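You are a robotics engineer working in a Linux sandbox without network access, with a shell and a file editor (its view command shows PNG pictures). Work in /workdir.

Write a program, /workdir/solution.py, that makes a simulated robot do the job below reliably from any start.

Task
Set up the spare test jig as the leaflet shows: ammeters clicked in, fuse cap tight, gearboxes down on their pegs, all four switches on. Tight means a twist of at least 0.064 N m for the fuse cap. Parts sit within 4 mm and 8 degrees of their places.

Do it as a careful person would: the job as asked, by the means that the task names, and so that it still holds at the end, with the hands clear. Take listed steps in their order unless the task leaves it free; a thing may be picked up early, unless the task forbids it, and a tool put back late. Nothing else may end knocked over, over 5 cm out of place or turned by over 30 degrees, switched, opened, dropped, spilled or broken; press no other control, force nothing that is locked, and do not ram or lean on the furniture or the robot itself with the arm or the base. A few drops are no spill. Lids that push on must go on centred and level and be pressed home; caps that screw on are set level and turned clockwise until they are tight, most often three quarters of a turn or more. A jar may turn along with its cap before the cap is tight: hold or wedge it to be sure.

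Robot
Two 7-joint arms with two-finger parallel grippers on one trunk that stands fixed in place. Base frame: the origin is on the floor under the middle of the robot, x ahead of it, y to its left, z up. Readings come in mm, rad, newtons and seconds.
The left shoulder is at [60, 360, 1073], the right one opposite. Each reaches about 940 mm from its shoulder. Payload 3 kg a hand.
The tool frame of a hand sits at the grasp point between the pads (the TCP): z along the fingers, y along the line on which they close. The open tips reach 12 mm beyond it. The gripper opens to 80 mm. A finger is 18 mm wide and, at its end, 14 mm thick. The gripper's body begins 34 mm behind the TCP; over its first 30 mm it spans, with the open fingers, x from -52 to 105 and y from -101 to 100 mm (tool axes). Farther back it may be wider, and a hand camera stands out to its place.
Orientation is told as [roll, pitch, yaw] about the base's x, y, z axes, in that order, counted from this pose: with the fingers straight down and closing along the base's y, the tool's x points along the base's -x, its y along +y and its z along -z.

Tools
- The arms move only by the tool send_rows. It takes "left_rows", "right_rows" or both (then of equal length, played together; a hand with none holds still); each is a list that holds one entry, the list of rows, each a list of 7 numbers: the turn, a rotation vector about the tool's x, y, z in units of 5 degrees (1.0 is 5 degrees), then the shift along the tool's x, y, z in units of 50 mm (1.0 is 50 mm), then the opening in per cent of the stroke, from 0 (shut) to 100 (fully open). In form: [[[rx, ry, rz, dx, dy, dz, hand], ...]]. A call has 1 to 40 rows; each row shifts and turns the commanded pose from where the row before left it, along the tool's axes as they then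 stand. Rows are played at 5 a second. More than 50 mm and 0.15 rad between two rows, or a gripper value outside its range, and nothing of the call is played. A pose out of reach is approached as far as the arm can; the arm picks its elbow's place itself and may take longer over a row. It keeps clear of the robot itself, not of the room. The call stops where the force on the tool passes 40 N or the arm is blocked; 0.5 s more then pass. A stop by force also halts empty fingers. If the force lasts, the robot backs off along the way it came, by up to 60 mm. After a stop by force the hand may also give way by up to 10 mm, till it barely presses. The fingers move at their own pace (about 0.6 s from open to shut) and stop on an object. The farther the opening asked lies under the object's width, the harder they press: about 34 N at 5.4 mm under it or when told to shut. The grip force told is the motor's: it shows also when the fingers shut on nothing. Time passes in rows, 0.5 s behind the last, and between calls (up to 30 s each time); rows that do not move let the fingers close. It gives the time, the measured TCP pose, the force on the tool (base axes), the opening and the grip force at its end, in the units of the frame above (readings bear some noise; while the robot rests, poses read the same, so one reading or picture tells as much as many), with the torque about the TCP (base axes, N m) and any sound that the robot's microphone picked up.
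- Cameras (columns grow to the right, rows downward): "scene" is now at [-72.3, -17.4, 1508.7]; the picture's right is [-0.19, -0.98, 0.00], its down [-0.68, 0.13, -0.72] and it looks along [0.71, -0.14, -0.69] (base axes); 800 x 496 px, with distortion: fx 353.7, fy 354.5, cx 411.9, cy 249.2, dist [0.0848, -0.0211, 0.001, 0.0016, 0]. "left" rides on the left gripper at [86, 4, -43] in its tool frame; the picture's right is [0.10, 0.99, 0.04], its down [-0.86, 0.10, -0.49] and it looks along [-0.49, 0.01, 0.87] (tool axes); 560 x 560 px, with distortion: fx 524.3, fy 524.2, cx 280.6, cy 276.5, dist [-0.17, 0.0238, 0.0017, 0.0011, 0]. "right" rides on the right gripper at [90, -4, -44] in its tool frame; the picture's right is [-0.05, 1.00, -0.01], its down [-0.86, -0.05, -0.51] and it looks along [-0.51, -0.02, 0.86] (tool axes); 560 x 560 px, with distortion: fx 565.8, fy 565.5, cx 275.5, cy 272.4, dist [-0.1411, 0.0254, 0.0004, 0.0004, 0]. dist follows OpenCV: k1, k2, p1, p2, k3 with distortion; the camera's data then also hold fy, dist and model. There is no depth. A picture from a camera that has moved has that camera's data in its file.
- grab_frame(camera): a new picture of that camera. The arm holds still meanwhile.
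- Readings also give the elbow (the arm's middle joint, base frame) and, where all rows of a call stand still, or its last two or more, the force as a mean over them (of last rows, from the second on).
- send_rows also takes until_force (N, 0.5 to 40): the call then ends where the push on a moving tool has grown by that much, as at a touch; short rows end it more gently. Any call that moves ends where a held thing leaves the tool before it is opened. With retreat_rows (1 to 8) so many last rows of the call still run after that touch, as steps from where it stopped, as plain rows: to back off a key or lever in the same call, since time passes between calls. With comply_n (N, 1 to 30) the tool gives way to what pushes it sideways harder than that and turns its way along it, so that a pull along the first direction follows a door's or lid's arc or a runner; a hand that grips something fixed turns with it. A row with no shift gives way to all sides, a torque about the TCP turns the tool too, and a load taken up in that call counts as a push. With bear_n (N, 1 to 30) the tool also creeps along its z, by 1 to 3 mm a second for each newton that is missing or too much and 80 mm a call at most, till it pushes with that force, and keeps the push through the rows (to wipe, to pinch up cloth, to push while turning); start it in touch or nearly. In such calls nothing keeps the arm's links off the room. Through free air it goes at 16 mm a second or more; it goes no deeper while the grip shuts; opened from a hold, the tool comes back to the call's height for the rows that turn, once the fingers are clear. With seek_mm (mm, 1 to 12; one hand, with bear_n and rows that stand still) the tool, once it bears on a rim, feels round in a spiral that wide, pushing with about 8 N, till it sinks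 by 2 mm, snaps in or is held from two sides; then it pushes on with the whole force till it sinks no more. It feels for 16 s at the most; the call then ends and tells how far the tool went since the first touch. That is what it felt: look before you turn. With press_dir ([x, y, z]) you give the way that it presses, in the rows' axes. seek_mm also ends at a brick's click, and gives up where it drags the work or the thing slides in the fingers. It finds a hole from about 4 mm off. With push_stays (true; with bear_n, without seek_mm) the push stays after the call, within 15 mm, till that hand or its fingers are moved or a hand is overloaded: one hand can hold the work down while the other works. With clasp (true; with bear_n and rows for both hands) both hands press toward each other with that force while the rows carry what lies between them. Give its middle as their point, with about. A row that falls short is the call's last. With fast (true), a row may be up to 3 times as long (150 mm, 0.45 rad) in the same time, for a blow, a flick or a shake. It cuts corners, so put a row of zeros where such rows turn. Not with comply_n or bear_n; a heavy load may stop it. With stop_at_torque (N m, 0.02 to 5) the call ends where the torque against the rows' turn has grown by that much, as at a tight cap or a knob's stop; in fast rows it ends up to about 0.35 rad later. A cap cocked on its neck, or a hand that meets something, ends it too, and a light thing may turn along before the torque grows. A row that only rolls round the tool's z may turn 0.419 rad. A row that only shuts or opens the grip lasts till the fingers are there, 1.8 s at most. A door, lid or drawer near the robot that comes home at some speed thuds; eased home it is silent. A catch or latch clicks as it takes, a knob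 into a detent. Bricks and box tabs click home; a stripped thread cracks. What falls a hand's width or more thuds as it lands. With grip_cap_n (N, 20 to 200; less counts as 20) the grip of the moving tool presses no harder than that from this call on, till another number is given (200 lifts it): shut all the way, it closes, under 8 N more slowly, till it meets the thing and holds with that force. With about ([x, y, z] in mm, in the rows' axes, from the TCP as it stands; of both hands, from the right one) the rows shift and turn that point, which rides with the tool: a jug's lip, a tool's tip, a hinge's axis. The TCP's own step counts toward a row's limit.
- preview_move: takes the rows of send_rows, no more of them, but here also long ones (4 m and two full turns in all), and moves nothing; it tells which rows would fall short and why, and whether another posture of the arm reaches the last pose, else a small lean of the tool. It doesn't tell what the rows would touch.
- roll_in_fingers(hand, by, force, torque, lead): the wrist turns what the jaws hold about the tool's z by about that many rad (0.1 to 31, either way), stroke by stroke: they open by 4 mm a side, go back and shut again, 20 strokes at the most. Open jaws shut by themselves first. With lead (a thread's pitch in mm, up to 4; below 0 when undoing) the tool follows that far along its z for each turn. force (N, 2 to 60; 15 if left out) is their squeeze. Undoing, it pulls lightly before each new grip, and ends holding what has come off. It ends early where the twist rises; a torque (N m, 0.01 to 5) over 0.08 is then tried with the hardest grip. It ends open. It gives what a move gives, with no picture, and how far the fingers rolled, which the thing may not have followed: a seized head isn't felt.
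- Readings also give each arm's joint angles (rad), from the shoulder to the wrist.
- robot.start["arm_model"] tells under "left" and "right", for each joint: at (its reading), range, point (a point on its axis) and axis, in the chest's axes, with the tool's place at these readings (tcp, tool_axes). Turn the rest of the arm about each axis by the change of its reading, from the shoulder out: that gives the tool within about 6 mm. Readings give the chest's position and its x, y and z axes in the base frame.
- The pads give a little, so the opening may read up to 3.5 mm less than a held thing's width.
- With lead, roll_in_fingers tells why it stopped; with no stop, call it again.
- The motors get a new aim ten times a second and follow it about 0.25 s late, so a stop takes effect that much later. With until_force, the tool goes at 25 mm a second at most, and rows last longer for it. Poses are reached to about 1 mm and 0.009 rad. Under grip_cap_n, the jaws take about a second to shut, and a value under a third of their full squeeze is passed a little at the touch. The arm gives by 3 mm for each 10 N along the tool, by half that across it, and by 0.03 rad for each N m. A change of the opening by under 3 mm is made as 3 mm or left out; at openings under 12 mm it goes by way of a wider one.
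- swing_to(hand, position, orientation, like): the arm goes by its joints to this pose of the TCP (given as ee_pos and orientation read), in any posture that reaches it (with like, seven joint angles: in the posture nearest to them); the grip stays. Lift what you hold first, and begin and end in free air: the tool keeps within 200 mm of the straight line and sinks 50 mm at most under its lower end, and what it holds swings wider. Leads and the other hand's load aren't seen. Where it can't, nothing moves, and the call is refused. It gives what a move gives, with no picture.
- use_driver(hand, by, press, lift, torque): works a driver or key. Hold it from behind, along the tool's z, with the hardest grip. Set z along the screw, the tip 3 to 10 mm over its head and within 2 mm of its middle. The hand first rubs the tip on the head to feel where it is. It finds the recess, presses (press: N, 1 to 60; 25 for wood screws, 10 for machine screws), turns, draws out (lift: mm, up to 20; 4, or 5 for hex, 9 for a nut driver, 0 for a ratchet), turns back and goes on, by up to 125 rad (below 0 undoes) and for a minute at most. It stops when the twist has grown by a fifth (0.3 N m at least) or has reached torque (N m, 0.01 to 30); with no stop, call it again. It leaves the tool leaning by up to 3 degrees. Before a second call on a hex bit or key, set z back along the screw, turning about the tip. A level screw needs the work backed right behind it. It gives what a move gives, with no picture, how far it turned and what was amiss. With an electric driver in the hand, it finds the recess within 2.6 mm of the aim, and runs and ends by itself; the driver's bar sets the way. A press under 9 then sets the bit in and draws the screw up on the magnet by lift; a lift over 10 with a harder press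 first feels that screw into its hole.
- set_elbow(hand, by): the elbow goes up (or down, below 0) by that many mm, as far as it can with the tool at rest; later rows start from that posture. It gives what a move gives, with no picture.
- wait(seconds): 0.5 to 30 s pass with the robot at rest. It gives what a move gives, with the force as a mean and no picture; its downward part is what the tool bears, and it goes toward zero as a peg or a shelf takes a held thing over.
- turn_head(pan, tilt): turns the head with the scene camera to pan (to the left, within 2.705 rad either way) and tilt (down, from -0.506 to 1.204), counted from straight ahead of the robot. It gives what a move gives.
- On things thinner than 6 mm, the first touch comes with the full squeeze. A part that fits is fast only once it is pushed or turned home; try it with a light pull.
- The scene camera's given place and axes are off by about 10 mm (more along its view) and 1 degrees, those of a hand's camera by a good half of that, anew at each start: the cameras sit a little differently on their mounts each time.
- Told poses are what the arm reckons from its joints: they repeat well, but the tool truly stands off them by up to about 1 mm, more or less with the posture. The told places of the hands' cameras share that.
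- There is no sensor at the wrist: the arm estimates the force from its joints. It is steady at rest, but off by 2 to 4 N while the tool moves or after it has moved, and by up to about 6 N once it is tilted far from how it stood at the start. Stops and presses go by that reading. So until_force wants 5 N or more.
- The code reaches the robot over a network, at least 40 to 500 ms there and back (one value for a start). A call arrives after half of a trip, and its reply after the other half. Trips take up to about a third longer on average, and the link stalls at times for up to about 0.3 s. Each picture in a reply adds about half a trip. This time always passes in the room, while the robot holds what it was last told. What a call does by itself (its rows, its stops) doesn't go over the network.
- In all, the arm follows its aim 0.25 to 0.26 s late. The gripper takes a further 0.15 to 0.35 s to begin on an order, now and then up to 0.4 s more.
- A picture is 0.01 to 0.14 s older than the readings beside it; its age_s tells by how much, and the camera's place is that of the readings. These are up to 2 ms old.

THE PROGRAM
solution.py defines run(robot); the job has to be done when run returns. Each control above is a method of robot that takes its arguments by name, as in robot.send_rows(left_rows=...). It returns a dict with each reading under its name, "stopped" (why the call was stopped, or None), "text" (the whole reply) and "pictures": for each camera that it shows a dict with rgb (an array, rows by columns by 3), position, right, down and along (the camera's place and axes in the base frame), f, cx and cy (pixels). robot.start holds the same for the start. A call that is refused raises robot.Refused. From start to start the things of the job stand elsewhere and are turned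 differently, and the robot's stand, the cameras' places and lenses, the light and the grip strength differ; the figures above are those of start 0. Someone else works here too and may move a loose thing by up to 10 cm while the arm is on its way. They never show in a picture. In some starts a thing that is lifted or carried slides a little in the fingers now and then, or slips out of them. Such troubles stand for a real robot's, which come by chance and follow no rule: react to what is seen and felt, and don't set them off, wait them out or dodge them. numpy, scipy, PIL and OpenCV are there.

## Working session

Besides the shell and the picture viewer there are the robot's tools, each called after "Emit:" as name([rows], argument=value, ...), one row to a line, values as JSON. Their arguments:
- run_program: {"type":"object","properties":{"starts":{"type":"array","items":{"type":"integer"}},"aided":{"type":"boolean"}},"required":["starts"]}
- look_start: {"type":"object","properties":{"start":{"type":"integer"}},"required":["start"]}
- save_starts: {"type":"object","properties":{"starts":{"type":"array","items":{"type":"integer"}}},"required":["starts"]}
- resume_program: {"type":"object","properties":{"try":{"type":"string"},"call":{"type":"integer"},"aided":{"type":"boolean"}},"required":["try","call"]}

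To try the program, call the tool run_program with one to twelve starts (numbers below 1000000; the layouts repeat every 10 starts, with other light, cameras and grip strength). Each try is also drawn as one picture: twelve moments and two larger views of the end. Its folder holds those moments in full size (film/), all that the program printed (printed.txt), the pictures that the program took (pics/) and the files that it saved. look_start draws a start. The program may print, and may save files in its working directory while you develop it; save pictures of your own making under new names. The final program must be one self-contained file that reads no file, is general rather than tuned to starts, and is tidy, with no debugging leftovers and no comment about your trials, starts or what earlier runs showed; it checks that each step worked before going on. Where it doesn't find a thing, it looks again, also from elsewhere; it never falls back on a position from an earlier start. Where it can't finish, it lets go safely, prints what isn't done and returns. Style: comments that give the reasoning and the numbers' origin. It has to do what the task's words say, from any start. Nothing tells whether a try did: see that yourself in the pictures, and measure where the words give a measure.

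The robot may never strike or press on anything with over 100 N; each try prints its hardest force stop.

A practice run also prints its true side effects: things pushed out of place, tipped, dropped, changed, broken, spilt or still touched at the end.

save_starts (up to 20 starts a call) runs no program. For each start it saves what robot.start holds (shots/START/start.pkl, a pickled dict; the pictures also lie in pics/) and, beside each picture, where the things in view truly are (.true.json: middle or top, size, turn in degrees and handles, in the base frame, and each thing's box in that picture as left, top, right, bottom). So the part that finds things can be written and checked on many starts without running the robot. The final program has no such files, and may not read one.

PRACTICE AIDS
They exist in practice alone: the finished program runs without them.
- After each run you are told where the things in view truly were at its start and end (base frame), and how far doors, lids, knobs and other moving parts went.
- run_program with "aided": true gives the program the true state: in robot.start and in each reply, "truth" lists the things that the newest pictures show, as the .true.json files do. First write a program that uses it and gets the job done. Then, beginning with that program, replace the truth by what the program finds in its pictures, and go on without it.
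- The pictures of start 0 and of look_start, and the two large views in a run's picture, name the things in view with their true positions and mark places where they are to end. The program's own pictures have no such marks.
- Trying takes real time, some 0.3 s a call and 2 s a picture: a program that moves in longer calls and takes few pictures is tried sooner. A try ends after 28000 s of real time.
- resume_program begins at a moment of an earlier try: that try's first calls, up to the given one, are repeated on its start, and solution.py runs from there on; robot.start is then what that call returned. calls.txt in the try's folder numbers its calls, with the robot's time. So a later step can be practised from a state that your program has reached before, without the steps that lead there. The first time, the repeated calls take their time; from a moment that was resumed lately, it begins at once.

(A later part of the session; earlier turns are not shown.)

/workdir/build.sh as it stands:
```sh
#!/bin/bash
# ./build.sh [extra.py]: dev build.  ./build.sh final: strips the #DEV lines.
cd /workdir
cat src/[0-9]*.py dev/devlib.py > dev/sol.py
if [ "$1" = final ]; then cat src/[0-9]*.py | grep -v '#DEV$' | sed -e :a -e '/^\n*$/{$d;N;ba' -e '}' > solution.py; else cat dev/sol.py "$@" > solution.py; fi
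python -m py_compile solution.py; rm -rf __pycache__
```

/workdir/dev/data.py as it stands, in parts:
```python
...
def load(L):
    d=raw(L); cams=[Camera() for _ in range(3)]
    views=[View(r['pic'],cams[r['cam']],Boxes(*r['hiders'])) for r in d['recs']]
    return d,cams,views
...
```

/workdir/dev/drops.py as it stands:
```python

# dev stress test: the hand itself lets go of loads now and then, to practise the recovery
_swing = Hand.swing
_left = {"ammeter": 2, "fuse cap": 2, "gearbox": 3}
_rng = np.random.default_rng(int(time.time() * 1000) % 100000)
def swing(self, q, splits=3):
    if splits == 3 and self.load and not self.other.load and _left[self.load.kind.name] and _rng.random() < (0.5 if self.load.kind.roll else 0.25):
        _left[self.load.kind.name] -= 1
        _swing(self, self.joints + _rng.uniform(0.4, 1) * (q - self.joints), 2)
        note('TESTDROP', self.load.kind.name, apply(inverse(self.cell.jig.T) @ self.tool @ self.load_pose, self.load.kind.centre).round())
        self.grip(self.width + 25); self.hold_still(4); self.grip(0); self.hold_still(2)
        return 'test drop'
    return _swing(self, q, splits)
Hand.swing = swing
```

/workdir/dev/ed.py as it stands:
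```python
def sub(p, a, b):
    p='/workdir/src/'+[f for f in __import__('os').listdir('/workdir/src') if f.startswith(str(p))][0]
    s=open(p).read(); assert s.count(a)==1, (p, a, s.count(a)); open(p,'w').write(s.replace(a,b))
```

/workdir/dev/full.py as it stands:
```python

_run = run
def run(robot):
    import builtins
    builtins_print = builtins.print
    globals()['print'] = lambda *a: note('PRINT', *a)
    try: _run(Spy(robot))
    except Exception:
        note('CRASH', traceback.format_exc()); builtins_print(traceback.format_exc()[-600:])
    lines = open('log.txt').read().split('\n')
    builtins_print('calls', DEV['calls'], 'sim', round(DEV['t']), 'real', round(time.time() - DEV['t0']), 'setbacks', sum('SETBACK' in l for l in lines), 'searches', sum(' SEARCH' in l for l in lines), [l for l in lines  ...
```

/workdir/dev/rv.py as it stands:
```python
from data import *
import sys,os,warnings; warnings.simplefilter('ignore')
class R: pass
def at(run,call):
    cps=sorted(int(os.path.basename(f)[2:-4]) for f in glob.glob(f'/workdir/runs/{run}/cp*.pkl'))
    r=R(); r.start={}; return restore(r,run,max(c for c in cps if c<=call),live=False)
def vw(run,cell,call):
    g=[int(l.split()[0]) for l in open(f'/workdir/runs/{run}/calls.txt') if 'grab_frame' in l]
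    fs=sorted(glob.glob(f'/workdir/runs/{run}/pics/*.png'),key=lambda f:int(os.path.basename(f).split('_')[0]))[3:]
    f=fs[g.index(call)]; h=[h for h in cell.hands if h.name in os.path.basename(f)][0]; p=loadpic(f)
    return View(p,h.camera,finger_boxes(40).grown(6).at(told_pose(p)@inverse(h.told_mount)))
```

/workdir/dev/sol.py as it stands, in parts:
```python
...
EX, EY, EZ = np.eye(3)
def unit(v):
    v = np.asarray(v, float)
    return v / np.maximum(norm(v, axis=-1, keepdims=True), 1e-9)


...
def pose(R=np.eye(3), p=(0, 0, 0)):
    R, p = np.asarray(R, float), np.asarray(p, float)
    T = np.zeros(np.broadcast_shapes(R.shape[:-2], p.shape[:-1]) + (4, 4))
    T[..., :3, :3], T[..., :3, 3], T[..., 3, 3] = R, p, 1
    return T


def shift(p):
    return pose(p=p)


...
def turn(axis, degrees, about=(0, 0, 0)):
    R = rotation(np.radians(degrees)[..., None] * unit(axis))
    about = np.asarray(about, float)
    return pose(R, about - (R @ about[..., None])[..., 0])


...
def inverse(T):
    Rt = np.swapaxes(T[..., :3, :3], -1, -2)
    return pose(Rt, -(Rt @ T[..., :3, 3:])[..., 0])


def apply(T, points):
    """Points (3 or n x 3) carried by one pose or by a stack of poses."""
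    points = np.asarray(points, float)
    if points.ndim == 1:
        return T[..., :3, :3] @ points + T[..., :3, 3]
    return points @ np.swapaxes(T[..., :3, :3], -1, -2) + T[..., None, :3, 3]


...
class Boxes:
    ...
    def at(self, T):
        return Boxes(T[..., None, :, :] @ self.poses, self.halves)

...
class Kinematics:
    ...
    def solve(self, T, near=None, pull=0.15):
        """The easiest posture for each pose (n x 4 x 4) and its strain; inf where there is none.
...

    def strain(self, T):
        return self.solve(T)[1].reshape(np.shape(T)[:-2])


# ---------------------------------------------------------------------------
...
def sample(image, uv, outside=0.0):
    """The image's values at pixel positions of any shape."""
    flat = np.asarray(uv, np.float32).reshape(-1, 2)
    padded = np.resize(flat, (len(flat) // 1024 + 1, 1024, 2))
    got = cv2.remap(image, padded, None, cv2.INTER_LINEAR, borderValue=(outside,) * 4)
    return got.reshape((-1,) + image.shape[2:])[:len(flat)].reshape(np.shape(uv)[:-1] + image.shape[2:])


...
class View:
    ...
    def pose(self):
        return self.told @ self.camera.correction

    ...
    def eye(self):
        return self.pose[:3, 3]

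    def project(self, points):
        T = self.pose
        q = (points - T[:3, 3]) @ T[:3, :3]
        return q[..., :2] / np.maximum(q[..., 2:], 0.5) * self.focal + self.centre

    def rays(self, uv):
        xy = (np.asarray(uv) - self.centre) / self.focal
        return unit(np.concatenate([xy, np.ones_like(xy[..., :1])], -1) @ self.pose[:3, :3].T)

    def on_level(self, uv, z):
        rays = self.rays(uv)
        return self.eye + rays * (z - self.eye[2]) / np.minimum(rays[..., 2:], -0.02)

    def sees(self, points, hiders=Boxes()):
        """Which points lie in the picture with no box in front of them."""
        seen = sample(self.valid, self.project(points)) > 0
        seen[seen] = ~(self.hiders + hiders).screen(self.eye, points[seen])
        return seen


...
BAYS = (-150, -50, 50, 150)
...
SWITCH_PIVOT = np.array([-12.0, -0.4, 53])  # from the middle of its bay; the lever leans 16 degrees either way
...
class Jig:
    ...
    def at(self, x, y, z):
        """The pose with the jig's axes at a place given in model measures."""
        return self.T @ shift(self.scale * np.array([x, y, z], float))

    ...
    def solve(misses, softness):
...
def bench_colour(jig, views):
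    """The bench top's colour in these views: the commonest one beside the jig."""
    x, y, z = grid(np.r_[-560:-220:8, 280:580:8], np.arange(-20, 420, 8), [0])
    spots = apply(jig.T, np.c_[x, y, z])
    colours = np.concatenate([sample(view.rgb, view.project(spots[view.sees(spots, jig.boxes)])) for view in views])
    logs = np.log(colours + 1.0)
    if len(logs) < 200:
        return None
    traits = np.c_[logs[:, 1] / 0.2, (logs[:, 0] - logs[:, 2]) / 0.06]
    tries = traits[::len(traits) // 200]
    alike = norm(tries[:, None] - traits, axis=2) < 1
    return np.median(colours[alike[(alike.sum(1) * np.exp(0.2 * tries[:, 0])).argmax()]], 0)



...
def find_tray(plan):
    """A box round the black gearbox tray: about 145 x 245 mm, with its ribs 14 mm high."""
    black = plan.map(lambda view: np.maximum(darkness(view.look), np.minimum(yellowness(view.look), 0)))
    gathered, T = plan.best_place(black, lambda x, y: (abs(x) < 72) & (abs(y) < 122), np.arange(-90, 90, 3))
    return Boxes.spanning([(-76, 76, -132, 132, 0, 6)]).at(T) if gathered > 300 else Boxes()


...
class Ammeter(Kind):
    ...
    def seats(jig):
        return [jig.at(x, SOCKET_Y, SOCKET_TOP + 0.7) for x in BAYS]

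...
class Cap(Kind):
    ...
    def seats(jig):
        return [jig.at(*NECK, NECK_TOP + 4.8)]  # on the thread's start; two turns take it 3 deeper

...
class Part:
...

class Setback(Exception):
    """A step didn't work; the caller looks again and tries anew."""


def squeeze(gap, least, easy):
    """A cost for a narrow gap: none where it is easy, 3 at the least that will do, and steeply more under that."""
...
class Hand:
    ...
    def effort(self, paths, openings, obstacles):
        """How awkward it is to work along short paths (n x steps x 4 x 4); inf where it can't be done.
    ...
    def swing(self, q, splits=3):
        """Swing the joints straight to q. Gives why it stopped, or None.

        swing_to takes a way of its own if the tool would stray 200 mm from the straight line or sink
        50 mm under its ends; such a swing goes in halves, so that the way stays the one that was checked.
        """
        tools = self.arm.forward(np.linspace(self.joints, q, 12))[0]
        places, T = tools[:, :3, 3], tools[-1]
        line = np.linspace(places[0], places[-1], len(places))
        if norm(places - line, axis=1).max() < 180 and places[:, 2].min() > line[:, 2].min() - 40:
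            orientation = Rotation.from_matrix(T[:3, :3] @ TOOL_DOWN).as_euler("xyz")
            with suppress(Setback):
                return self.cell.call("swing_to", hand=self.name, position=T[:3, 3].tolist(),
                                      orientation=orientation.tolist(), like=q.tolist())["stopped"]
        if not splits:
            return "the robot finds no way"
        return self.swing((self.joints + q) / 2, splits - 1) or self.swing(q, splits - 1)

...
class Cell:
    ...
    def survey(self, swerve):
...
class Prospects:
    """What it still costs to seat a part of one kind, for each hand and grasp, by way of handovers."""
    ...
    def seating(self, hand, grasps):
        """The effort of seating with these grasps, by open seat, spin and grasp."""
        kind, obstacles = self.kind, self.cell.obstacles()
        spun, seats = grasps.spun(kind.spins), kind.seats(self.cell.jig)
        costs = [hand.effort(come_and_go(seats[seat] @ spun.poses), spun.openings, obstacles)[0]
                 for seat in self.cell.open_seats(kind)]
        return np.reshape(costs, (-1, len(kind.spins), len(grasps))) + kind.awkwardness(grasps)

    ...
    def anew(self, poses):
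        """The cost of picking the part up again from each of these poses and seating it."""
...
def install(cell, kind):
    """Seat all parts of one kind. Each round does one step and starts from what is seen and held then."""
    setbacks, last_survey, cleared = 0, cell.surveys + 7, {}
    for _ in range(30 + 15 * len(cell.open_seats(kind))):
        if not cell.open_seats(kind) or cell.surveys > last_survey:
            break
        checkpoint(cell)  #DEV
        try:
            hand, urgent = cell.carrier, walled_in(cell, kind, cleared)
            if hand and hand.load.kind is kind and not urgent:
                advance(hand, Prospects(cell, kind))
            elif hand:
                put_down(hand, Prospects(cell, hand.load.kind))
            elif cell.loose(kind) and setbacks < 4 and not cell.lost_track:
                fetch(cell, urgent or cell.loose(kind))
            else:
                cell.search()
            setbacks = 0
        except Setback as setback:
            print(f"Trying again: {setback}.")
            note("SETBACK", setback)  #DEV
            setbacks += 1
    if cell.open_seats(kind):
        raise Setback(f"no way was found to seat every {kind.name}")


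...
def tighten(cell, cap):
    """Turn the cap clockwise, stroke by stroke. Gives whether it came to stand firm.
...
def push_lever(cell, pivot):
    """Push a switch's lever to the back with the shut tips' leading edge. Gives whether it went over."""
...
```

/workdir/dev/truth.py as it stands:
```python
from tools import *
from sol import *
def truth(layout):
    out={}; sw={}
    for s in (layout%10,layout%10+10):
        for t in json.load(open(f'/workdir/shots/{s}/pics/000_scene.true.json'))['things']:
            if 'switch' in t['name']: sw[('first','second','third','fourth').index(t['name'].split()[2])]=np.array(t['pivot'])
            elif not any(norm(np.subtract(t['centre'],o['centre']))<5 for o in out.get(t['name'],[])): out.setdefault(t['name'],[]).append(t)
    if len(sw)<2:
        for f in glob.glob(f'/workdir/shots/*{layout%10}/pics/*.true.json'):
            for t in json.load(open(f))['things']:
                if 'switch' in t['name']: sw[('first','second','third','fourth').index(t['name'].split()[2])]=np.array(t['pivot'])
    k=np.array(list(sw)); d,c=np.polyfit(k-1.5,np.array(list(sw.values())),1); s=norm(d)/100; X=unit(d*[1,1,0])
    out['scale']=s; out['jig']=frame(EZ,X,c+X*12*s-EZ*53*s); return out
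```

```bash
cd /workdir && for r in runs/02[6-9]_* runs/03[0-6]_*; do t=$(grep -h "TIGHT" $r/log.txt 2>/dev/null | cut -d' ' -f3- | tr '\n' ';'); [ -n "$t" ] && echo "$r $t $(grep -h 'SEATED fuse cap' $r/log.txt | sed 's/.*SEATED fuse cap 0//' | tr '\n' ';')"; done | cut -c1-220; grep -n "\.strain(\|on_level\|\.rays(" src/*.py dev/devlib.py dev/drops.py dev/full.py dev/rv.py dev/data.py; cat dev/devlib.py | head -80
```

```text
runs/026_start105 TIGHT 3 806.2;  2 0.764 [-1.37 -1.21 1.38] 2.3; 0 0 [0. 0. 0.] 0.000; 3 0.811 [-0.95 0.06 -1.04] 1.407; 2 0.785 [-0.08 -1.07 -1.39] 2.9;
runs/031_start112 TIGHT 3 918.6;  2 0.679 [ 0.2 -0.66 1.01] 1.563; 0 0 [0. 0. 0.] 0.000; 3 0.827 [-0.22 -0.11 -1.15] 1.190; 1 0.485 [ 1.83 4.4 -1.72] 4.8; 3 0.817 [-0.13 -0.22 -0.97] 1.027;
runs/031_start118 TIGHT 3 729.2;  2 0.668 [ 0.65 0.55 -0.03] 3.1; 0 0 [0. 0. 0.] 0.000; 3 0.815 [-0.49 0.21 -1.43] 1.551; 1 0.583 [-1.04 -1.38 0.72] 2.1;
runs/031_start119 TIGHT 3 820.6;  2 0.840 [-0.21 0.54 2.18] 2.4; 0 0 [0. 0. 0.] 0.000; 3 0.805 [-0.48 0.32 -0.89] 1.138; 2 0.684 [-0.65 -0.6 0.15] 1.041;
runs/032_start111 TIGHT True 783.3;  2 0.768 [-0.09 0.1 2.49] 3.2; 0 0 [0. 0. 0.] 0.000; 3 0.829 [-0.44 0.86 -0.95] 1.399; 1 0.814 [-0.56 -0.31 -0.95] 2.2;
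runs/032_start114 TIGHT True 787.2;  2 0.777 [-0.94 2.63 2.2 ] 4.8; 3 0.790 [0.27 0.8 1.55] 1.835; 0 0 [0. 0. 0.] 0.000; 3 0.798 [-0.07 0.86 -1.57] 1.806; 2 0.758 [-0.3 -0.32 -1.53] 2.3;
runs/032_start116 TIGHT True 806.4;  2 0.793 [ 0.53 -0.58 1.8 ] 2.1; 0 0 [0. 0. 0.] 0.000; 3 0.790 [ 0.2 -0.17 -1.14] 1.215; 1 0.549 [2.32 0.97 0.89] 3.2;
runs/032_start117 TIGHT True 847.4;  2 0.655 [-1.08 -0.99 2.68] 3.4; 0 0 [0. 0. 0.] 0.000; 3 0.796 [-0.51 0.31 -0.68] 0.939; 2 0.774 [-0.16 -1.34 0.48] 2.2;
runs/032_start120 TIGHT True 645.7;  2 0.710 [ 2.38 -2.54 0.93] 3.5; 0 0 [0. 0. 0.] 0.000; 3 0.819 [ 0.29 -2.02 -0.23] 2.0; 2 0.822 [ 0.13 -2.07 1.88] 2.9;
runs/033_start115 TIGHT True 928.8;  2 0.721 [-0.22 0.36 0.08] 0.517; 0 0 [0. 0. 0.] 0.000; 3 0.805 [0.27 0.36 0.21] 0.540; 3 0.766 [-0.57 0.53 0.24] 1.040;
runs/033_start121 TIGHT True 754.5;  2 0.828 [-0.1 0.63 -0.04] 0.912; 0 0 [0. 0. 0.] 0.000; 3 0.829 [ 0.4 0.59 -0.13] 0.800; 2 0.799 [-1.18 0.04 1.19] 2.0;
runs/033_start133 TIGHT True 667.3;  2 0.703 [ 0.24 0.41 -2.2 ] 2.5; 0 0 [0. 0. 0.] 0.000; 3 0.825 [0.32 0.21 0.03] 0.403; 1 0.789 [-1.92 1.17 4.87] 5.4; 3 0.829 [0.55 0.07 0.06] 0.573;
runs/034_start4 TIGHT True 766.8;  2 0.843 [ 0.13 -0.86 0.48] 1.049; 0 0 [0. 0. 0.] 0.000; 3 0.785 [0.06 0.34 0.16] 0.380;
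runs/035_start7 TIGHT True 861.5;  2 0.688 [0.01 1.19 0.54] 1.329; 0 0 [0. 0. 0.] 0.000; 3 0.815 [ 0.41 0.05 -0.02] 0.445; 2 0.830 [-1.4 0.84 4.79] 5.1; 3 0.823 [0.26 0.3 0.05] 0.391;
runs/036_start122 TIGHT True 701.7;  2 0.728 [-0.37 -1.28 -0.33] 1.893; 0 0 [0. 0. 0.] 0.000; 3 0.799 [-0.05 0.64 -0. ] 0.693; 0 0 [0. 0. 0.] 0.000; 3 0.814 [0.19 0.64 0.21] 0.715;
runs/036_start124 TIGHT True 823.9;  2 0.661 [-0.51 -1.73 -0.02] 1.761; 0 0 [0. 0. 0.] 0.000; 3 0.773 [0.79 0.03 0.32] 0.837; 2 0.777 [-0.09 0.45 -1.65] 2.5;
runs/036_start126 TIGHT True 814.6;  2 0.818 [-0.31 0.2 0.84] 1.424; 0 0 [0. 0. 0.] 0.000; 3 0.826 [0.32 0.05 0.43] 0.563; 2 0.832 [ 0.67 0.28 -0.42] 0.926;
runs/036_start127 TIGHT True 863.2;  2 0.843 [ 0.22 -0.2 0.88] 1.019; 0 0 [0. 0. 0.] 0.000; 3 0.823 [0.12 0.25 0.29] 0.446; 2 0.837 [-1.99 1.02 5.91] 6.3; 3 0.815 [0.05 0.13 0.3 ] 0.399;
runs/036_start128 TIGHT True 721.9;  2 0.716 [-0.04 0.47 -0.58] 0.845; 0 0 [0. 0. 0.] 0.000; 3 0.789 [ 0.02 0.63 -0.19] 0.784; 1 0.422 [-0.58 -0.7 -2.43] 4.5; 3 0.800 [0.09 0.46 0.07] 0.550;
runs/036_start129 TIGHT True 838.9;  2 0.846 [-0.68 0.27 0.63] 0.982; 0 0 [0. 0. 0.] 0.000; 3 0.821 [0.41 0.35 0.32] 0.688;
src/30_vision.py:81:    def on_level(self, uv, z):
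src/30_vision.py:82:        rays = self.rays(uv)

# ---- dev only ----
import pickle, time, os, traceback
np.set_printoptions(precision=2, suppress=True, linewidth=200)
DEV = dict(calls=0, t=0.0, shown=0, t0=time.time())
def note(*a):
    def f(x):
        if isinstance(x, (float, np.floating)): return '%.3f' % x if abs(x) < 2 else '%.1f' % x
        return ' '.join(str(np.array(x) if isinstance(x, list) else x).split())
    line = '%d %.0fs ' % (DEV['calls'], DEV['t']) + (a[0] if isinstance(a[0], str) else f(a[0])) + ' ' + ' '.join(f(x) for x in a[1:])
    if DEV.get('live'): open('log.txt', 'a').write(line + '\n')
    else: print(line)
def show(tag, views, items):
    if not DEV.get('live') or not views: return
    ims = []
    for v in views[:4]:
        im = v.rgb.copy()
        for shape, T in items:
            idx, _, _ = shape.outline(apply(inverse(T), v.eye)); P = apply(T, shape.points[idx])
            for p in v.project(P[v.sees(P)]): cv2.circle(im, tuple(np.round(p * 16).astype(int)), 16, (255, 0, 255), -1, cv2.LINE_AA, 4)
        im = cv2.resize(im[::-1, ::-1] if im.shape[0] == im.shape[1] else im, (592, 592)); cv2.putText(im, '%d %s' % (DEV['calls'], tag), (5, 585), 0, 0.7, (255, 0, 0), 2); ims.append(im)
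    cv2.imwrite('v%04d_%s.jpg' % (DEV['calls'], tag), np.hstack(ims)[:, :, ::-1])
class Spy:
    def __init__(self, robot):
        self.r, self.start, self.Refused = robot, robot.start, robot.Refused; DEV['live'] = True
    def __getattr__(self, name):
        fn = getattr(self.r, name)
        def call(**k):
            try: out = fn(**k)
            except self.r.Refused as e:
                note('REFUSED', name, str(e)[:300]); raise
            DEV['calls'] += 1; DEV['t'] = out.get('time_s', DEV['t']); DEV['last'] = out
            extra = [l for l in out.get('text', '').split('\n') if l and not l.startswith(('left_', 'right_', 'time_s', 'chest', 'head pan', 'stops so far', 'left joints', 'right joints'))]
            if name != 'grab_frame' and (out.get('stopped') or extra): note('    >', name, [x for x in k if 'rows' not in x], (out.get('stopped') or '')[:110], ' | '.join(l for l in extra if not l.startswith('stopped'))[:300])
            return out
        return call
def checkpoint(cell, tag=''):
    r, rd = cell.robot, cell.readings; cell.robot = None; cell.readings = {k: v for k, v in rd.items() if k != 'pictures'}
    def enc(o): return o
    st = dict(readings=cell.readings, start={k: v for k, v in r.start.items()} if not DEV.get('saved') else None, jig=(cell.jig.T, cell.jig.scale),
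              flat=[None if b is None else (b.poses, b.halves) for b in (cell.leaflet, cell.holder, cell.tray)],
              parts=[(cell.kinds.index(p.kind), p.T, p.seat) for p in cell.parts],
              hands=[(h.camera.correction, h.camera.bench_rgb, h.told_mounts, h.opening, cell.parts.index(h.load) if h.load else None, h.load_pose) for h in cell.hands])
    if not DEV.get('saved'): pickle.dump(st.pop('start'), open('start.pkl', 'wb'))
    DEV['saved'] = True
    pickle.dump(st, open('cp%d.pkl' % DEV['calls'], 'wb')); cell.robot, cell.readings = r, rd; note('CHECKPOINT', tag)
def restore(robot, folder, call, live=True):
    st = pickle.load(open(f'/workdir/runs/{folder}/cp{call}.pkl', 'rb')); now = robot.start if live else st['readings']
    robot.start = pickle.load(open(f'/workdir/runs/{folder}/start.pkl', 'rb')); cell = Cell(robot); DEV['calls'] = call
    cell.readings = now if 'left_ee_pos' in now else st['readings']; cell.jig = Jig(*st['jig']); cell.surveys = 1
    cell.leaflet, cell.holder, cell.tray = [None if b is None else Boxes(*b) for b in st['flat']]
    cell.kinds = cell.gearbox, cell.ammeter, cell.cap = [k(cell.jig.scale) for k in (Gearbox, Ammeter, Cap)]
    for k, T, seat in st['parts']: cell.parts.append(Part(cell.kinds[k], T)); cell.parts[-1].seat = seat
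    for h, (co, rgb, tm, op, ld, lp) in zip(cell.hands, st['hands']):
        h.camera.correction, h.camera.bench_rgb, h.told_mounts, h.opening, h.load, h.load_pose = co, rgb, tm, op, None if ld is None else cell.parts[ld], lp
    return cell
def jig_xy(cell, part): return apply(inverse(cell.jig.T), part.middle).round()
def quick(robot):
    L = pickle.load(open('/workdir/dev/q/keys.pkl', 'rb'))[round(float(robot.start['pictures']['left']['f']), 1)]
    cell = restore(Spy(robot), f'../dev/q/q{L}', 0)
    for hand in cell.hands: hand.park()
    return cell
```

```bash
cd /workdir/dev && cat ed.py && python - <<'E'
from ed import sub
sub(20, '''
    def strain(self, T):
        return self.solve(T)[1].reshape(np.shape(T)[:-2])
''', '')
sub(30, '''    def rays(self, uv):
        xy = (np.asarray(uv) - self.centre) / self.focal
        return unit(np.concatenate([xy, np.ones_like(xy[..., :1])], -1) @ self.pose[:3, :3].T)

    def on_level(self, uv, z):
        rays = self.rays(uv)
        return self.eye + rays * (z - self.eye[2]) / np.minimum(rays[..., 2:], -0.02)

''', '')
sub(46, '''"""A box round the black gearbox tray: about 145 x 245 mm, with its ribs 14 mm high."""''',
 '''"""A box round the gearbox tray, a flat black board of about 145 x 245 mm, with some margin for its size."""''')
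sub(45, '''    colours = np.concatenate([sample(view.rgb, view.project(spots[view.sees(spots, jig.boxes)])) for view in views])
    logs = np.log(colours + 1.0)
    if len(logs) < 200:
        return None
''', '''    colours = np.concatenate([sample(view.rgb, view.project(spots[view.sees(spots, jig.boxes)])) for view in views])
    if len(colours) < 200:
        raise Setback("too little of the bench is in view")
    logs = np.log(colours + 1.0)
''')
sub(50, '''class Setback(Exception):
    """A step didn't work; the caller looks again and tries anew."""


''', '')
sub(80, '''        except Setback as setback:
            print(f"Trying again''', '''        except TROUBLES as setback:
            print(f"Trying again''')
sub(90, '''        with suppress(Setback):
            return cell.survey(swerve)''', '''        with suppress(*TROUBLES):
            return cell.survey(swerve)''')
sub(90, '''            with suppress(Setback):
                if hand.load:''', '''            with suppress(*TROUBLES):
                if hand.load:''')
sub(90, "    except Setback as setback:", "    except TROUBLES as setback:")
E
cat > ../src/00_head.py <<'E'
"""Set up the run-in jig in the leaflet's order: ammeters, fuse cap, gearboxes, switches.

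The hand cameras survey the bench. The jig's edges give its place, its size and the cameras' own
errors, and each part is found by fitting its shape to several pictures. A part is picked up (slid
into the open first where no grasp fits), passed from hand to hand till it is held the right way up,
measured in the fingers by the other hand's camera, and lowered into its seat by feel. Each step is
checked by sight, force or sound; after a setback the next one is chosen from what is seen then.

Lengths are in mm, forces in N and angles in degrees, but joint angles and rotation vectors in rad.
"""

from contextlib import suppress
from copy import copy
from functools import cached_property, partial

import cv2
import numpy as np
from numpy.linalg import norm
from scipy.optimize import least_squares
from scipy.sparse.csgraph import dijkstra
from scipy.spatial import ConvexHull
from scipy.spatial.transform import Rotation


class Setback(Exception):
    """A step didn't work; the caller looks again and tries anew."""


TROUBLES = (Setback, ValueError)  # a fit or a choice that has nothing to go on raises the latter


E
cd .. && ./build.sh dev/full.py && cd dev && cat > t_where.py <<'E'
from rv import *
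for run in ['032_start120','033_start121','036_start122','033_start133','036_start124','033_start115','036_start126','036_start127','036_start128','036_start129']:
    cps=sorted(int(os.path.basename(f)[2:-4]) for f in glob.glob(f'/workdir/runs/{run}/cp*.pkl'))
    st = pickle.load(open(f'/workdir/runs/{run}/cp{cps[0]}.pkl','rb'))
    T,s = st['jig']; Ti=inverse(T)
    print(run[-3:], T[:3,3].round(), 'bearing %.0f'%np.degrees(np.arctan2(T[1,1],T[0,1])), 'scale %.2f'%s, 'leaflet', apply(Ti, st['flat'][0][0][0,:3,3]).round(), 'holder', apply(Ti, st['flat'][1][0][0,:3,3]).round(), 'tray', apply(Ti, st['flat'][2][0][0,:3,3]).round() if len(st['flat'][2][0]) else None)
    print('     ', [('gac'[k], *apply(Ti, P[:3,3]).round()[:2].astype(int).tolist()) for k,P,_ in st['parts']])
E
python t_where.py
```

```text
def sub(p, a, b):
    p='/workdir/src/'+[f for f in __import__('os').listdir('/workdir/src') if f.startswith(str(p))][0]
    s=open(p).read(); assert s.count(a)==1, (p, a, s.count(a)); open(p,'w').write(s.replace(a,b))
120 [ 618. -148.  734.] bearing -13 scale 1.00 leaflet [112. 447. 127.] holder [379. 138.   3.] tray [-328.  120.    3.]
      [('g', -449, 157), ('g', -254, 98), ('g', -389, 49), ('g', -299, 218), ('a', 540, 184), ('a', 539, 71), ('a', 242, 154), ('a', 377, -34)]
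121 [622.  78. 736.] bearing -6 scale 1.01 leaflet [-26. 449. 128.] holder [418. 161.   3.] tray [-364.  116.    3.]
      [('g', -433, 264), ('g', -166, 283), ('g', -236, 49), ('g', -227, 177), ('a', 370, 187), ('a', 442, 328), ('a', 261, 111), ('a', 346, -51), ('c', 270, 59)]
122 [606. 163. 739.] bearing -6 scale 1.05 leaflet [-49. 433. 121.] holder [382. 128.   3.] tray [-316.  124.    3.]
      [('g', -265, 281), ('g', -468, 264), ('g', -275, 135), ('g', -467, 63), ('a', 499, 194), ('a', 411, -20), ('a', 326, 75), ('c', 249, -35)]
133 [578.  93. 737.] bearing -4 scale 1.06 leaflet [-29. 405. 115.] holder [387. 180.   3.] tray [-332.  124.    3.]
      [('g', -405, 288), ('g', -190, 268), ('g', -282, 136), ('g', -340, 19), ('a', 321, 259), ('a', 402, 134), ('a', 150, 284), ('a', 93, 281), ('c', 537, 41)]
124 [576.   9. 733.] bearing 7 scale 1.08 leaflet [121. 436. 131.] holder [394. 165.   3.] tray [-332.  132.    3.]
      [('g', -447, 42), ('g', -281, 340), ('g', -239, 68), ('g', -284, 35), ('a', 271, 250), ('a', 506, 79), ('a', 498, 208), ('a', 323, 3), ('c', 413, 135)]
115 [ 590. -199.  748.] bearing -13 scale 0.93 leaflet [ 26. 446. 121.] holder [376. 183.   3.] tray [-348.  140.    3.]
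      [('g', -491, 148), ('g', -441, 4), ('g', -269, -12), ('g', -198, 263), ('a', 451, 191), ('a', 312, 337), ('a', 424, 324), ('a', 486, 275), ('c', 397, -4)]
126 [633. 131. 734.] bearing 3 scale 0.93 leaflet [128. 422. 118.] holder [414. 130.   3.] tray [-332.  104.    3.]
      [('g', -500, 106), ('g', -278, 300), ('g', -236, 44), ('g', -281, 129), ('a', 515, 130), ('a', 491, 283), ('a', 499, -18), ('a', 534, -11), ('c', 393, 265)]
127 [575. -54. 731.] bearing -6 scale 1.01 leaflet [ 14. 396. 115.] holder [385. 104.   3.] tray [-324.  196.    3.]
      [('g', -488, 115), ('g', -150, 264), ('g', -405, 308), ('g', -254, -24), ('a', 512, 55), ('a', 461, 181), ('a', 284, 229), ('a', 252, 146), ('c', 344, 374)]
128 [650.  65. 744.] bearing -12 scale 1.08 leaflet [-46. 452. 112.] holder [383. 137.   3.] tray [-340.  152.    3.]
      [('g', -244, 246), ('g', -442, 184), ('g', -272, -3), ('g', -436, 53), ('a', 444, 219), ('a', 322, 278), ('a', 348, 85), ('a', 514, 113), ('c', 503, 81)]
129 [602.   9. 746.] bearing -13 scale 1.05 leaflet [-10. 452. 134.] holder [418. 217.   3.] tray [-332.  128.    3.]
      [('g', -264, 168), ('g', -335, -23), ('g', -457, 159), ('g', -457, 23), ('a', 527, 163), ('a', 502, 78), ('a', 423, 401), ('a', 283, 381), ('c', 248, 294)]
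```

```bash
cd /workdir/dev && cat > t_margin.py <<'E'
from rv import *
import sol, time
sol.note = lambda *a: None
class Done(Exception): pass
half=int(sys.argv[1])
cases=[(x,y,b) for x in (560,665) for y in (-210,0,210) for b in (-15,15)]
for x,y,b in cases[half::2]:
    cell = at('036_start128', 46)
    J = cell.jig; new = shift([x,y,J.bench-8]) @ turn(EZ, b-90); M = new @ inverse(J.T)
    cell.jig = Jig(new, J.scale); cell.leaflet, cell.holder, cell.tray = [B.at(M) for B in (cell.leaflet, cell.holder, cell.tray)]
    cell.parts = []
    out=[]
    got=[]
    real = sol.easiest
    def spy(cell, paths, opening, obstacles, extra_costs=0):
        h,k,q = real(cell, paths, opening, obstacles, extra_costs); got.append((h.name[0], round(float(h.effort(paths[k:k+1], opening, obstacles)[0][0]),1))); raise Done()
    sol.easiest = spy
    for kind in (cell.ammeter, cell.cap, cell.gearbox):
        P = Prospects(cell, kind)
        c = np.array([P.seating(h, kind.grasps).min((1,2)) for h in cell.hands])
        out.append((kind.name[:3], c.round().tolist()))
        for n,T in enumerate(kind.seats(cell.jig)):
            cell.parts.append(Part(kind,T)); cell.parts[-1].seat=n
        if kind is cell.cap:
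            try: tighten(cell, cell.parts[-1])
            except Done: pass
            except Setback as e: got.append(str(e))
    for bx in BAYS:
        try: push_lever(cell, cell.jig.at(*SWITCH_PIVOT + bx*EX))
        except Done: pass
        except Setback as e: got.append(str(e))
    sol.easiest = real
    print((x,y,b), *out, got, flush=True)
E
(OMP_NUM_THREADS=1 python t_margin.py 0 > /tmp/m0.txt 2>&1 &  OMP_NUM_THREADS=1 python t_margin.py 1 > /tmp/m1.txt 2>&1; wait); cat /tmp/m0.txt /tmp/m1.txt | sed 's/\.0//g'
```

```text
(560, -210, -15) ('amm', [[10, inf, inf, inf], [3, 2, 2, 2]]) ('fus', [[inf], [2]]) ('gea', [[5, 10, inf, inf], [4, 4, 4, 4]]) [('r', 8.1), ('r', 3.3), ('l', 3.2), ('l', 4), ('r', 5.8)]
(560, 0, -15) ('amm', [[3, 4, 5, 10], [11, 4, 2, 2]]) ('fus', [[3], [2]]) ('gea', [[4, 4, 4, 6], [8, 4, 4, 4]]) [('r', 8.2), ('l', 2.7), ('r', 3.1), ('r', 3.1), ('l', 3.4)]
(560, 210, -15) ('amm', [[2, 2, 2, 3], [inf, inf, 4, 3]]) ('fus', [[2], [2]]) ('gea', [[4, 4, 4, 4], [inf, 14, 5, 4]]) [('r', 7.5), ('l', 3.3), ('l', 3.3), ('r', 3.9), ('r', 3)]
(665, -210, -15) ('amm', [[inf, inf, inf, inf], [21, 5, 3, 3]]) ('fus', [[inf], [2]]) ('gea', [[inf, inf, inf, inf], [6, 4, 4, 4]]) [('r', 7.4), ('r', 3), ('r', 2.8), ('r', 3), ('r', 3.4)]
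(665, 0, -15) ('amm', [[12, inf, inf, inf], [inf, inf, 5, 3]]) ('fus', [[5], [2]]) ('gea', [[6, 6, 9, inf], [16, 9, 5, 4]]) [('r', 7.3), ('l', 2.5), ('l', 2.6), ('r', 3), ('r', 3.2)]
(665, 210, -15) ('amm', [[6, 5, 5, 5], [inf, inf, inf, 6]]) ('fus', [[2], [2]]) ('gea', [[5, 4, 4, 5], [inf, inf, 13, 5]]) [('r', 7.5), ('l', 2.6), ('l', 2.6), ('l', 2.7), ('l', 2.8)]
(560, -210, 15) ('amm', [[3, 4, inf, inf], [3, 2, 2, 2]]) ('fus', [[inf], [2]]) ('gea', [[4, 5, inf, inf], [4, 4, 4, 4]]) [('r', 6.6), ('l', 3.2), ('l', 3.2), ('r', 3.2), ('r', 3.4)]
(560, 0, 15) ('amm', [[2, 2, 4, 11], [10, 5, 4, 3]]) ('fus', [[6], [2]]) ('gea', [[4, 4, 4, 8], [6, 4, 4, 4]]) [('r', 7.4), ('r', 3.4), ('l', 3.3), ('l', 2.9), ('r', 2.8)]
(560, 210, 15) ('amm', [[2, 2, 2, 3], [inf, inf, inf, 10]]) ('fus', [[2], [2]]) ('gea', [[4, 4, 4, 4], [inf, 18, 9, 5]]) [('r', 7.7), ('l', 6), ('r', 4.6), ('r', 3.2), ('l', 3)]
(665, -210, 15) ('amm', [[6, inf, inf, inf], [5, 5, 5, 6]]) ('fus', [[inf], [2]]) ('gea', [[5, inf, inf, inf], [5, 4, 4, 5]]) [('r', 8), ('l', 3), ('r', 2.7), ('r', 2.6), ('r', 2.6)]
(665, 0, 15) ('amm', [[3, 5, inf, inf], [inf, inf, inf, 12]]) ('fus', [[23], [2]]) ('gea', [[4, 5, 9, inf], [21, 9, 6, 6]]) [('r', 8), ('l', 2.9), ('l', 2.7), ('r', 2.6), ('r', 2.5)]
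(665, 210, 15) ('amm', [[3, 3, 5, 21], [inf, inf, inf, inf]]) ('fus', [[3], [2]]) ('gea', [[4, 4, 4, 6], [inf, inf, inf, inf]]) [('r', 10.2), ('l', 3.1), ('l', 3.1), ('l', 2.8), ('l', 3)]
```

```bash
cd /workdir && ./build.sh final && wc solution.py && grep -n -E "note\(|show\(|checkpoint|DEV|open\(|pickle|truth" solution.py; python -m pyflakes solution.py 2>&1 | head; awk 'length>125' solution.py | wc -l; awk 'length>120' solution.py | wc -l
```

```text
  2617  16569 134786 solution.py
python3.13: No module named pyflakes
8
22
```

Emit:
run_program(starts=[140,143,149,141])

```text
start 140: the program ran to its end; ended at 1449 s after 814 calls; force stops 0; side effects: none; picture: runs/037_start140/film.png
truly, at the start (base frame, mm): yellow gearbox middle [750.0, 218.0, 781.0], turned -119.0 degrees; yellow gearbox middle [774.0, 51.0, 775.0], turned 77.0 degrees; yellow gearbox middle [897.0, 95.0, 781.0], turned -100.0 degrees; yellow gearbox middle [872.0, 258.0, 775.0], turned 30.0 degrees; plug-in ammeter middle [698.0, -716.0, 750.0], turned 81.0 degrees; plug-in ammeter middle [564.0, -665.0, 750.0], turned -173.0 degrees; plug-in ammeter middle [692.0, -411.0, 753.0], turned -100.0 degrees; plug-in ammeter middle [494.0, -526.0, 750.0], turned -23.0 degrees; fuse cap middle [675.0, -472.0, 752.0], turned 13.0 degrees; spare jig first switch middle [652.0, 11.0, 799.0], turned to -0.0 degrees (shut 0.0, open 32.0); spare jig second switch middle [630.0, -85.0, 799.0], turned to -0.0 degrees (shut 0.0, open 32.0); spare jig fourth switch middle [585.0, -278.0, 799.0], turned to -0.0 degrees (shut 0.0, open 32.0); spare jig third switch middle [607.0, -182.0, 799.0], turned to -0.0 degrees (shut 0.0, open 32.0); gearbox holder middle [804.0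, 145.0, 743.0], turned -119.0 degrees; meter holder middle [669.0, -546.0, 751.0], turned -102.0 degrees
truly, at the end (base frame, mm): yellow gearbox middle [750.0, -27.0, 844.0], turned -103.0 degrees; yellow gearbox middle [706.0, -219.0, 844.0], turned -103.0 degrees; yellow gearbox middle [681.0, -315.0, 844.0], turned -104.0 degrees; yellow gearbox middle [728.0, -123.0, 844.0], turned -104.0 degrees; plug-in ammeter middle [849.0, -47.0, 820.0], turned -103.0 degrees; plug-in ammeter middle [782.0, -336.0, 820.0], turned -103.0 degrees; plug-in ammeter middle [827.0, -143.0, 820.0], turned -103.0 degrees; plug-in ammeter middle [804.0, -240.0, 820.0], turned -103.0 degrees; fuse cap middle [578.0, -372.0, 803.0], turned -11.0 degrees
truly, parts that move: spare jig first switch turns from 0 (shut) to 32 (open) degrees: -0 at the start, -0 to 32 on the way, 32 at the end; spare jig second switch turns from 0 (shut) to 32 (open) degrees: -0 at the start, -0 to 32 on the way, 32 at the end; spare jig fourth switch turns from 0 (shut) to 32 (open) degrees: -0 at the start, -0 to 32 on the way, 32 at the end; spare jig third switch turns from 0 (shut) to 32 (open) degrees: -0 at the start, -0 to 32 on the way, 32 at the end
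Trying again: the gearbox slipped out of the fingers.
Trying again: the gearbox has slid too far for this handover.

start 143: the program ran to its end; ended at 1906 s after 890 calls; force stops 0; side effects: none; picture: runs/037_start143/film.png
truly, at the start (base frame, mm): yellow gearbox middle [733.0, 372.0, 784.0], turned 86.0 degrees; yellow gearbox middle [622.0, 433.0, 784.0], turned 25.0 degrees; yellow gearbox middle [907.0, 488.0, 779.0], turned 117.0 degrees; yellow gearbox middle [856.0, 265.0, 778.0], turned -171.0 degrees; plug-in ammeter middle [706.0, -317.0, 765.0], turned 92.0 degrees; plug-in ammeter middle [849.0, -98.0, 751.0], turned 172.0 degrees; plug-in ammeter middle [871.0, -20.0, 762.0], turned 86.0 degrees; plug-in ammeter middle [826.0, -225.0, 757.0], turned 151.0 degrees; fuse cap middle [585.0, -442.0, 747.0], turned 62.0 degrees; spare jig first switch middle [587.0, 266.0, 804.0], turned to -0.0 degrees (shut 0.0, open 32.0); spare jig second switch middle [579.0, 159.0, 804.0], turned to -0.0 degrees (shut 0.0, open 32.0); gearbox holder middle [724.0, 417.0, 743.0], turned -94.0 degrees; meter holder middle [731.0, -305.0, 752.0], turned -88.0 degrees
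truly, at the end (base frame, mm): yellow gearbox middle [697.0, 242.0, 852.0], turned -94.0 degrees; yellow gearbox middle [690.0, 136.0, 852.0], turned -94.0 degrees; yellow gearbox middle [683.0, 30.0, 852.0], turned -94.0 degrees; yellow gearbox middle [676.0, -76.0, 852.0], turned -94.0 degrees; plug-in ammeter middle [784.0, -81.0, 826.0], turned -94.0 degrees; plug-in ammeter middle [799.0, 131.0, 826.0], turned -93.0 degrees; plug-in ammeter middle [792.0, 25.0, 826.0], turned -94.0 degrees; plug-in ammeter middle [806.0, 238.0, 826.0], turned -94.0 degrees; fuse cap middle [573.0, -154.0, 808.0], turned 16.0 degrees
truly, parts that move: spare jig first switch turns from 0 (shut) to 32 (open) degrees: -0 at the start, -0 to 32 on the way, 32 at the end; spare jig second switch turns from 0 (shut) to 32 (open) degrees: -0 at the start, -0 to 32 on the way, 32 at the end; spare jig third switch turns from 0 (shut) to 32 (open) degrees: -0 at the start, -0 to 32 on the way, 32 at the end; spare jig fourth switch turns from 0 (shut) to 32 (open) degrees: -0 at the start, -0 to 32 on the way, 32 at the end
Trying again: the ammeter slipped out of the fingers.
Trying again: the ammeter slipped out of the fingers.
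Trying again: the ammeter slipped out of the fingers.
Trying again: the gearbox slipped out of the fingers.

start 149: the program ran to its end; ended at 1118 s after 628 calls; force stops 0; side effects: none; picture: runs/037_start149/film.png
truly, at the start (base frame, mm): yellow gearbox middle [821.0, 204.0, 789.0], turned 80.0 degrees; yellow gearbox middle [653.0, 339.0, 788.0], turned -171.0 degrees; yellow gearbox middle [728.0, 445.0, 788.0], turned -92.0 degrees; yellow gearbox middle [861.0, 420.0, 788.0], turned 74.0 degrees; plug-in ammeter middle [665.0, -537.0, 766.0], turned 103.0 degrees; plug-in ammeter middle [898.0, -471.0, 761.0], turned -178.0 degrees; plug-in ammeter middle [544.0, -494.0, 761.0], turned 76.0 degrees; plug-in ammeter middle [909.0, -377.0, 761.0], turned -4.0 degrees; fuse cap middle [835.0, -296.0, 757.0], turned 67.0 degrees; spare jig second switch middle [614.0, 73.0, 814.0], turned to -0.0 degrees (shut 0.0, open 32.0); spare jig first switch middle [638.0, 175.0, 814.0], turned to -0.0 degrees (shut 0.0, open 32.0); spare jig fourth switch middle [567.0, -133.0, 814.0], turned to -0.0 degrees (shut 0.0, open 32.0); spare jig third switch middle [591.0, -30.0, 814.0], turned to -0.0 degrees (shut 0.0, open 32.0); meter holder middle [720.0, -448.0, 762.0], turned -99.0 degrees
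truly, at the end (base frame, mm): yellow gearbox middle [673.0, -173.0, 861.0], turned -103.0 degrees; yellow gearbox middle [742.0, 135.0, 861.0], turned -103.0 degrees; yellow gearbox middle [718.0, 34.0, 861.0], turned -103.0 degrees; yellow gearbox middle [696.0, -70.0, 861.0], turned -103.0 degrees; plug-in ammeter middle [824.0, 11.0, 835.0], turned -103.0 degrees; plug-in ammeter middle [777.0, -194.0, 835.0], turned -103.0 degrees; plug-in ammeter middle [848.0, 114.0, 835.0], turned -102.0 degrees; plug-in ammeter middle [800.0, -91.0, 835.0], turned -103.0 degrees; fuse cap middle [559.0, -233.0, 817.0], turned -162.0 degrees
truly, parts that move: spare jig second switch turns from 0 (shut) to 32 (open) degrees: -0 at the start, -0 to 32 on the way, 32 at the end; spare jig first switch turns from 0 (shut) to 32 (open) degrees: -0 at the start, -0 to 32 on the way, 32 at the end; spare jig fourth switch turns from 0 (shut) to 32 (open) degrees: -0 at the start, -0 to 32 on the way, 32 at the end; spare jig third switch turns from 0 (shut) to 32 (open) degrees: -0 at the start, -0 to 32 on the way, 32 at the end
Trying again: the ammeter didn't go into its seat.

start 141: the program ran to its end; ended at 1113 s after 631 calls; force stops 0; side effects: none; picture: runs/037_start141/film.png
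truly, at the start (base frame, mm): yellow gearbox middle [820.0, 284.0, 775.0], turned -102.0 degrees; yellow gearbox middle [694.0, 300.0, 778.0], turned 90.0 degrees; yellow gearbox middle [917.0, 215.0, 775.0], turned 174.0 degrees; yellow gearbox middle [925.0, 484.0, 775.0], turned 165.0 degrees; plug-in ammeter middle [901.0, -372.0, 753.0], turned -170.0 degrees; plug-in ammeter middle [729.0, -195.0, 749.0], turned 87.0 degrees; plug-in ammeter middle [789.0, -304.0, 765.0], turned 105.0 degrees; plug-in ammeter middle [547.0, -241.0, 749.0], turned 151.0 degrees; fuse cap middle [656.0, -193.0, 745.0], turned 57.0 degrees; spare jig second switch middle [625.0, 141.0, 800.0], turned to -0.0 degrees (shut 0.0, open 32.0); spare jig first switch middle [635.0, 242.0, 800.0], turned to -0.0 degrees (shut 0.0, open 32.0); spare jig third switch middle [615.0, 41.0, 800.0], turned to -0.0 degrees (shut 0.0, open 32.0); meter holder middle [740.0, -354.0, 750.0], turned -75.0 degrees; gearbox holder middle [776.0, 428.0, 742.0], turned -68.0 degrees
truly, at the end (base frame, mm): yellow gearbox middle [740.0, 217.0, 846.0], turned -95.0 degrees; yellow gearbox middle [720.0, 15.0, 846.0], turned -96.0 degrees; yellow gearbox middle [730.0, 116.0, 846.0], turned -96.0 degrees; yellow gearbox middle [710.0, -86.0, 846.0], turned -96.0 degrees; plug-in ammeter middle [823.0, 8.0, 821.0], turned -96.0 degrees; plug-in ammeter middle [813.0, -93.0, 821.0], turned -96.0 degrees; plug-in ammeter middle [833.0, 108.0, 821.0], turned -96.0 degrees; plug-in ammeter middle [843.0, 209.0, 821.0], turned -95.0 degrees; fuse cap middle [610.0, -156.0, 803.0], turned -117.0 degrees
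truly, parts that move: spare jig second switch turns from 0 (shut) to 32 (open) degrees: -0 at the start, -0 to 32 on the way, 32 at the end; spare jig first switch turns from 0 (shut) to 32 (open) degrees: -0 at the start, -0 to 32 on the way, 32 at the end; spare jig third switch turns from 0 (shut) to 32 (open) degrees: -0 at the start, -0 to 32 on the way, 32 at the end; spare jig fourth switch turns from 0 (shut) to 32 (open) degrees: -0 at the start, -0 to 32 on the way, 32 at the end
Trying again: the fingers met something on the way in.
```

```bash
cd /workdir && cp solution.py dev/final_037.py && for r in 033_start115 033_start123 033_start133 036_start127; do echo == $r; grep -E "PICK|HANDOVER|  shut|left the tool" runs/$r/log.txt | grep -B2 "> .*left the tool" | cut -c1-190; done; echo; awk '{print $4}' runs/037_start143/calls.txt | head -3; cat runs/037_start143/printed.txt; ls runs/037_start143 runs/037_start143/pics | head -20
```

```text
== 033_start115
312 530s PICK fuse cap [396. -1. 10.] right 14.3 12.2 [[-1. -0. 0. ] [ 0. -0.77 -0.64] [ 0. 6.52 13.98]] 19.3 29.3
321 558s   shut 17.9 19.3 36.5 [0.9 1.2 1.9]
323 567s     > swing_to ['hand' 'position' 'orientation' 'like'] stopped (right hand): the held thing left the tool; the commanded pose is now the measured one 
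== 033_start123
250 782s   shut 68.3 68.1 40.0 [-0.8 -0.7 1.6]
251 784s HANDOVER to left [[ 1. 0. 0. ] [ 0. 0.34 -0.94] [ 0. -0.53 48.93]] 68.1
252 803s     > swing_to ['hand' 'position' 'orientation' 'like'] stopped (right hand): the held thing left the tool; the commanded pose is now the measured one heard: thud
== 033_start133
183 577s HANDOVER to left [[ 1. 0. 0. ] [ 0. 0.34 -0.94] [ 0. -0.53 48.9 ]] 68.0
194 607s   shut 68.2 68.0 42.0 [ 2. -3. -0.2]
198 631s     > swing_to ['hand' 'position' 'orientation' 'like'] stopped (left hand): the held thing left the tool; the commanded pose is now the measured one heard: thud
--
548 1443s PICK gearbox [-417. 301. 43.] left 13.9 4.9 [[ 1. 0. 0. ] [ 0. -0.87 -0.5 ] [ 0. 28.7 64.84]] 29.8 39.8
556 1454s   shut 29.8 29.8 41.8 [-1.2 -0.8 1.4]
557 1456s     > send_rows [] stopped in row 7 (left hand): the held thing left the tool; the commanded pose is now the measured one 
== 036_start127
111 225s HANDOVER to left [[ 1. 0. 0. ] [ 0. 0.5 -0.87] [ 0. -0.5 46.34]] 64.5
124 251s   shut 64.2 64.5 41.1 [ 0.5 -1. -0.9]
130 266s     > swing_to ['hand' 'position' 'orientation' 'like'] stopped (left hand): the held thing left the tool; the commanded pose is now the measured one 
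--
572 1146s PICK gearbox [-408. 309. 45.] left 15.0 4.9 [[ 1. 0. 0. ] [ 0. -0.64 -0.77] [ 0. 27.2 54.4 ]] 28.2 38.2
579 1158s   shut 28.1 28.2 41.4 [ 1.1 -3.9 -0.4]
580 1162s     > send_rows ['until_force'] stopped in row 15 (left hand): the held thing left the tool; the commanded pose is now the measured one 

swing_to
swing_to
grab_frame
Trying again: the ammeter slipped out of the fingers.
Trying again: the ammeter slipped out of the fingers.
Trying again: the ammeter slipped out of the fingers.
Trying again: the gearbox slipped out of the fingers.
runs/037_start143:
calls.txt
film
film.png
pics
printed.txt
solution.py

runs/037_start143/pics:
000_left.json
000_left.png
000_right.json
000_right.png
000_scene.json
000_scene.png
003_scene.json
003_scene.png
006_left.json
006_left.png
008_left.json
```

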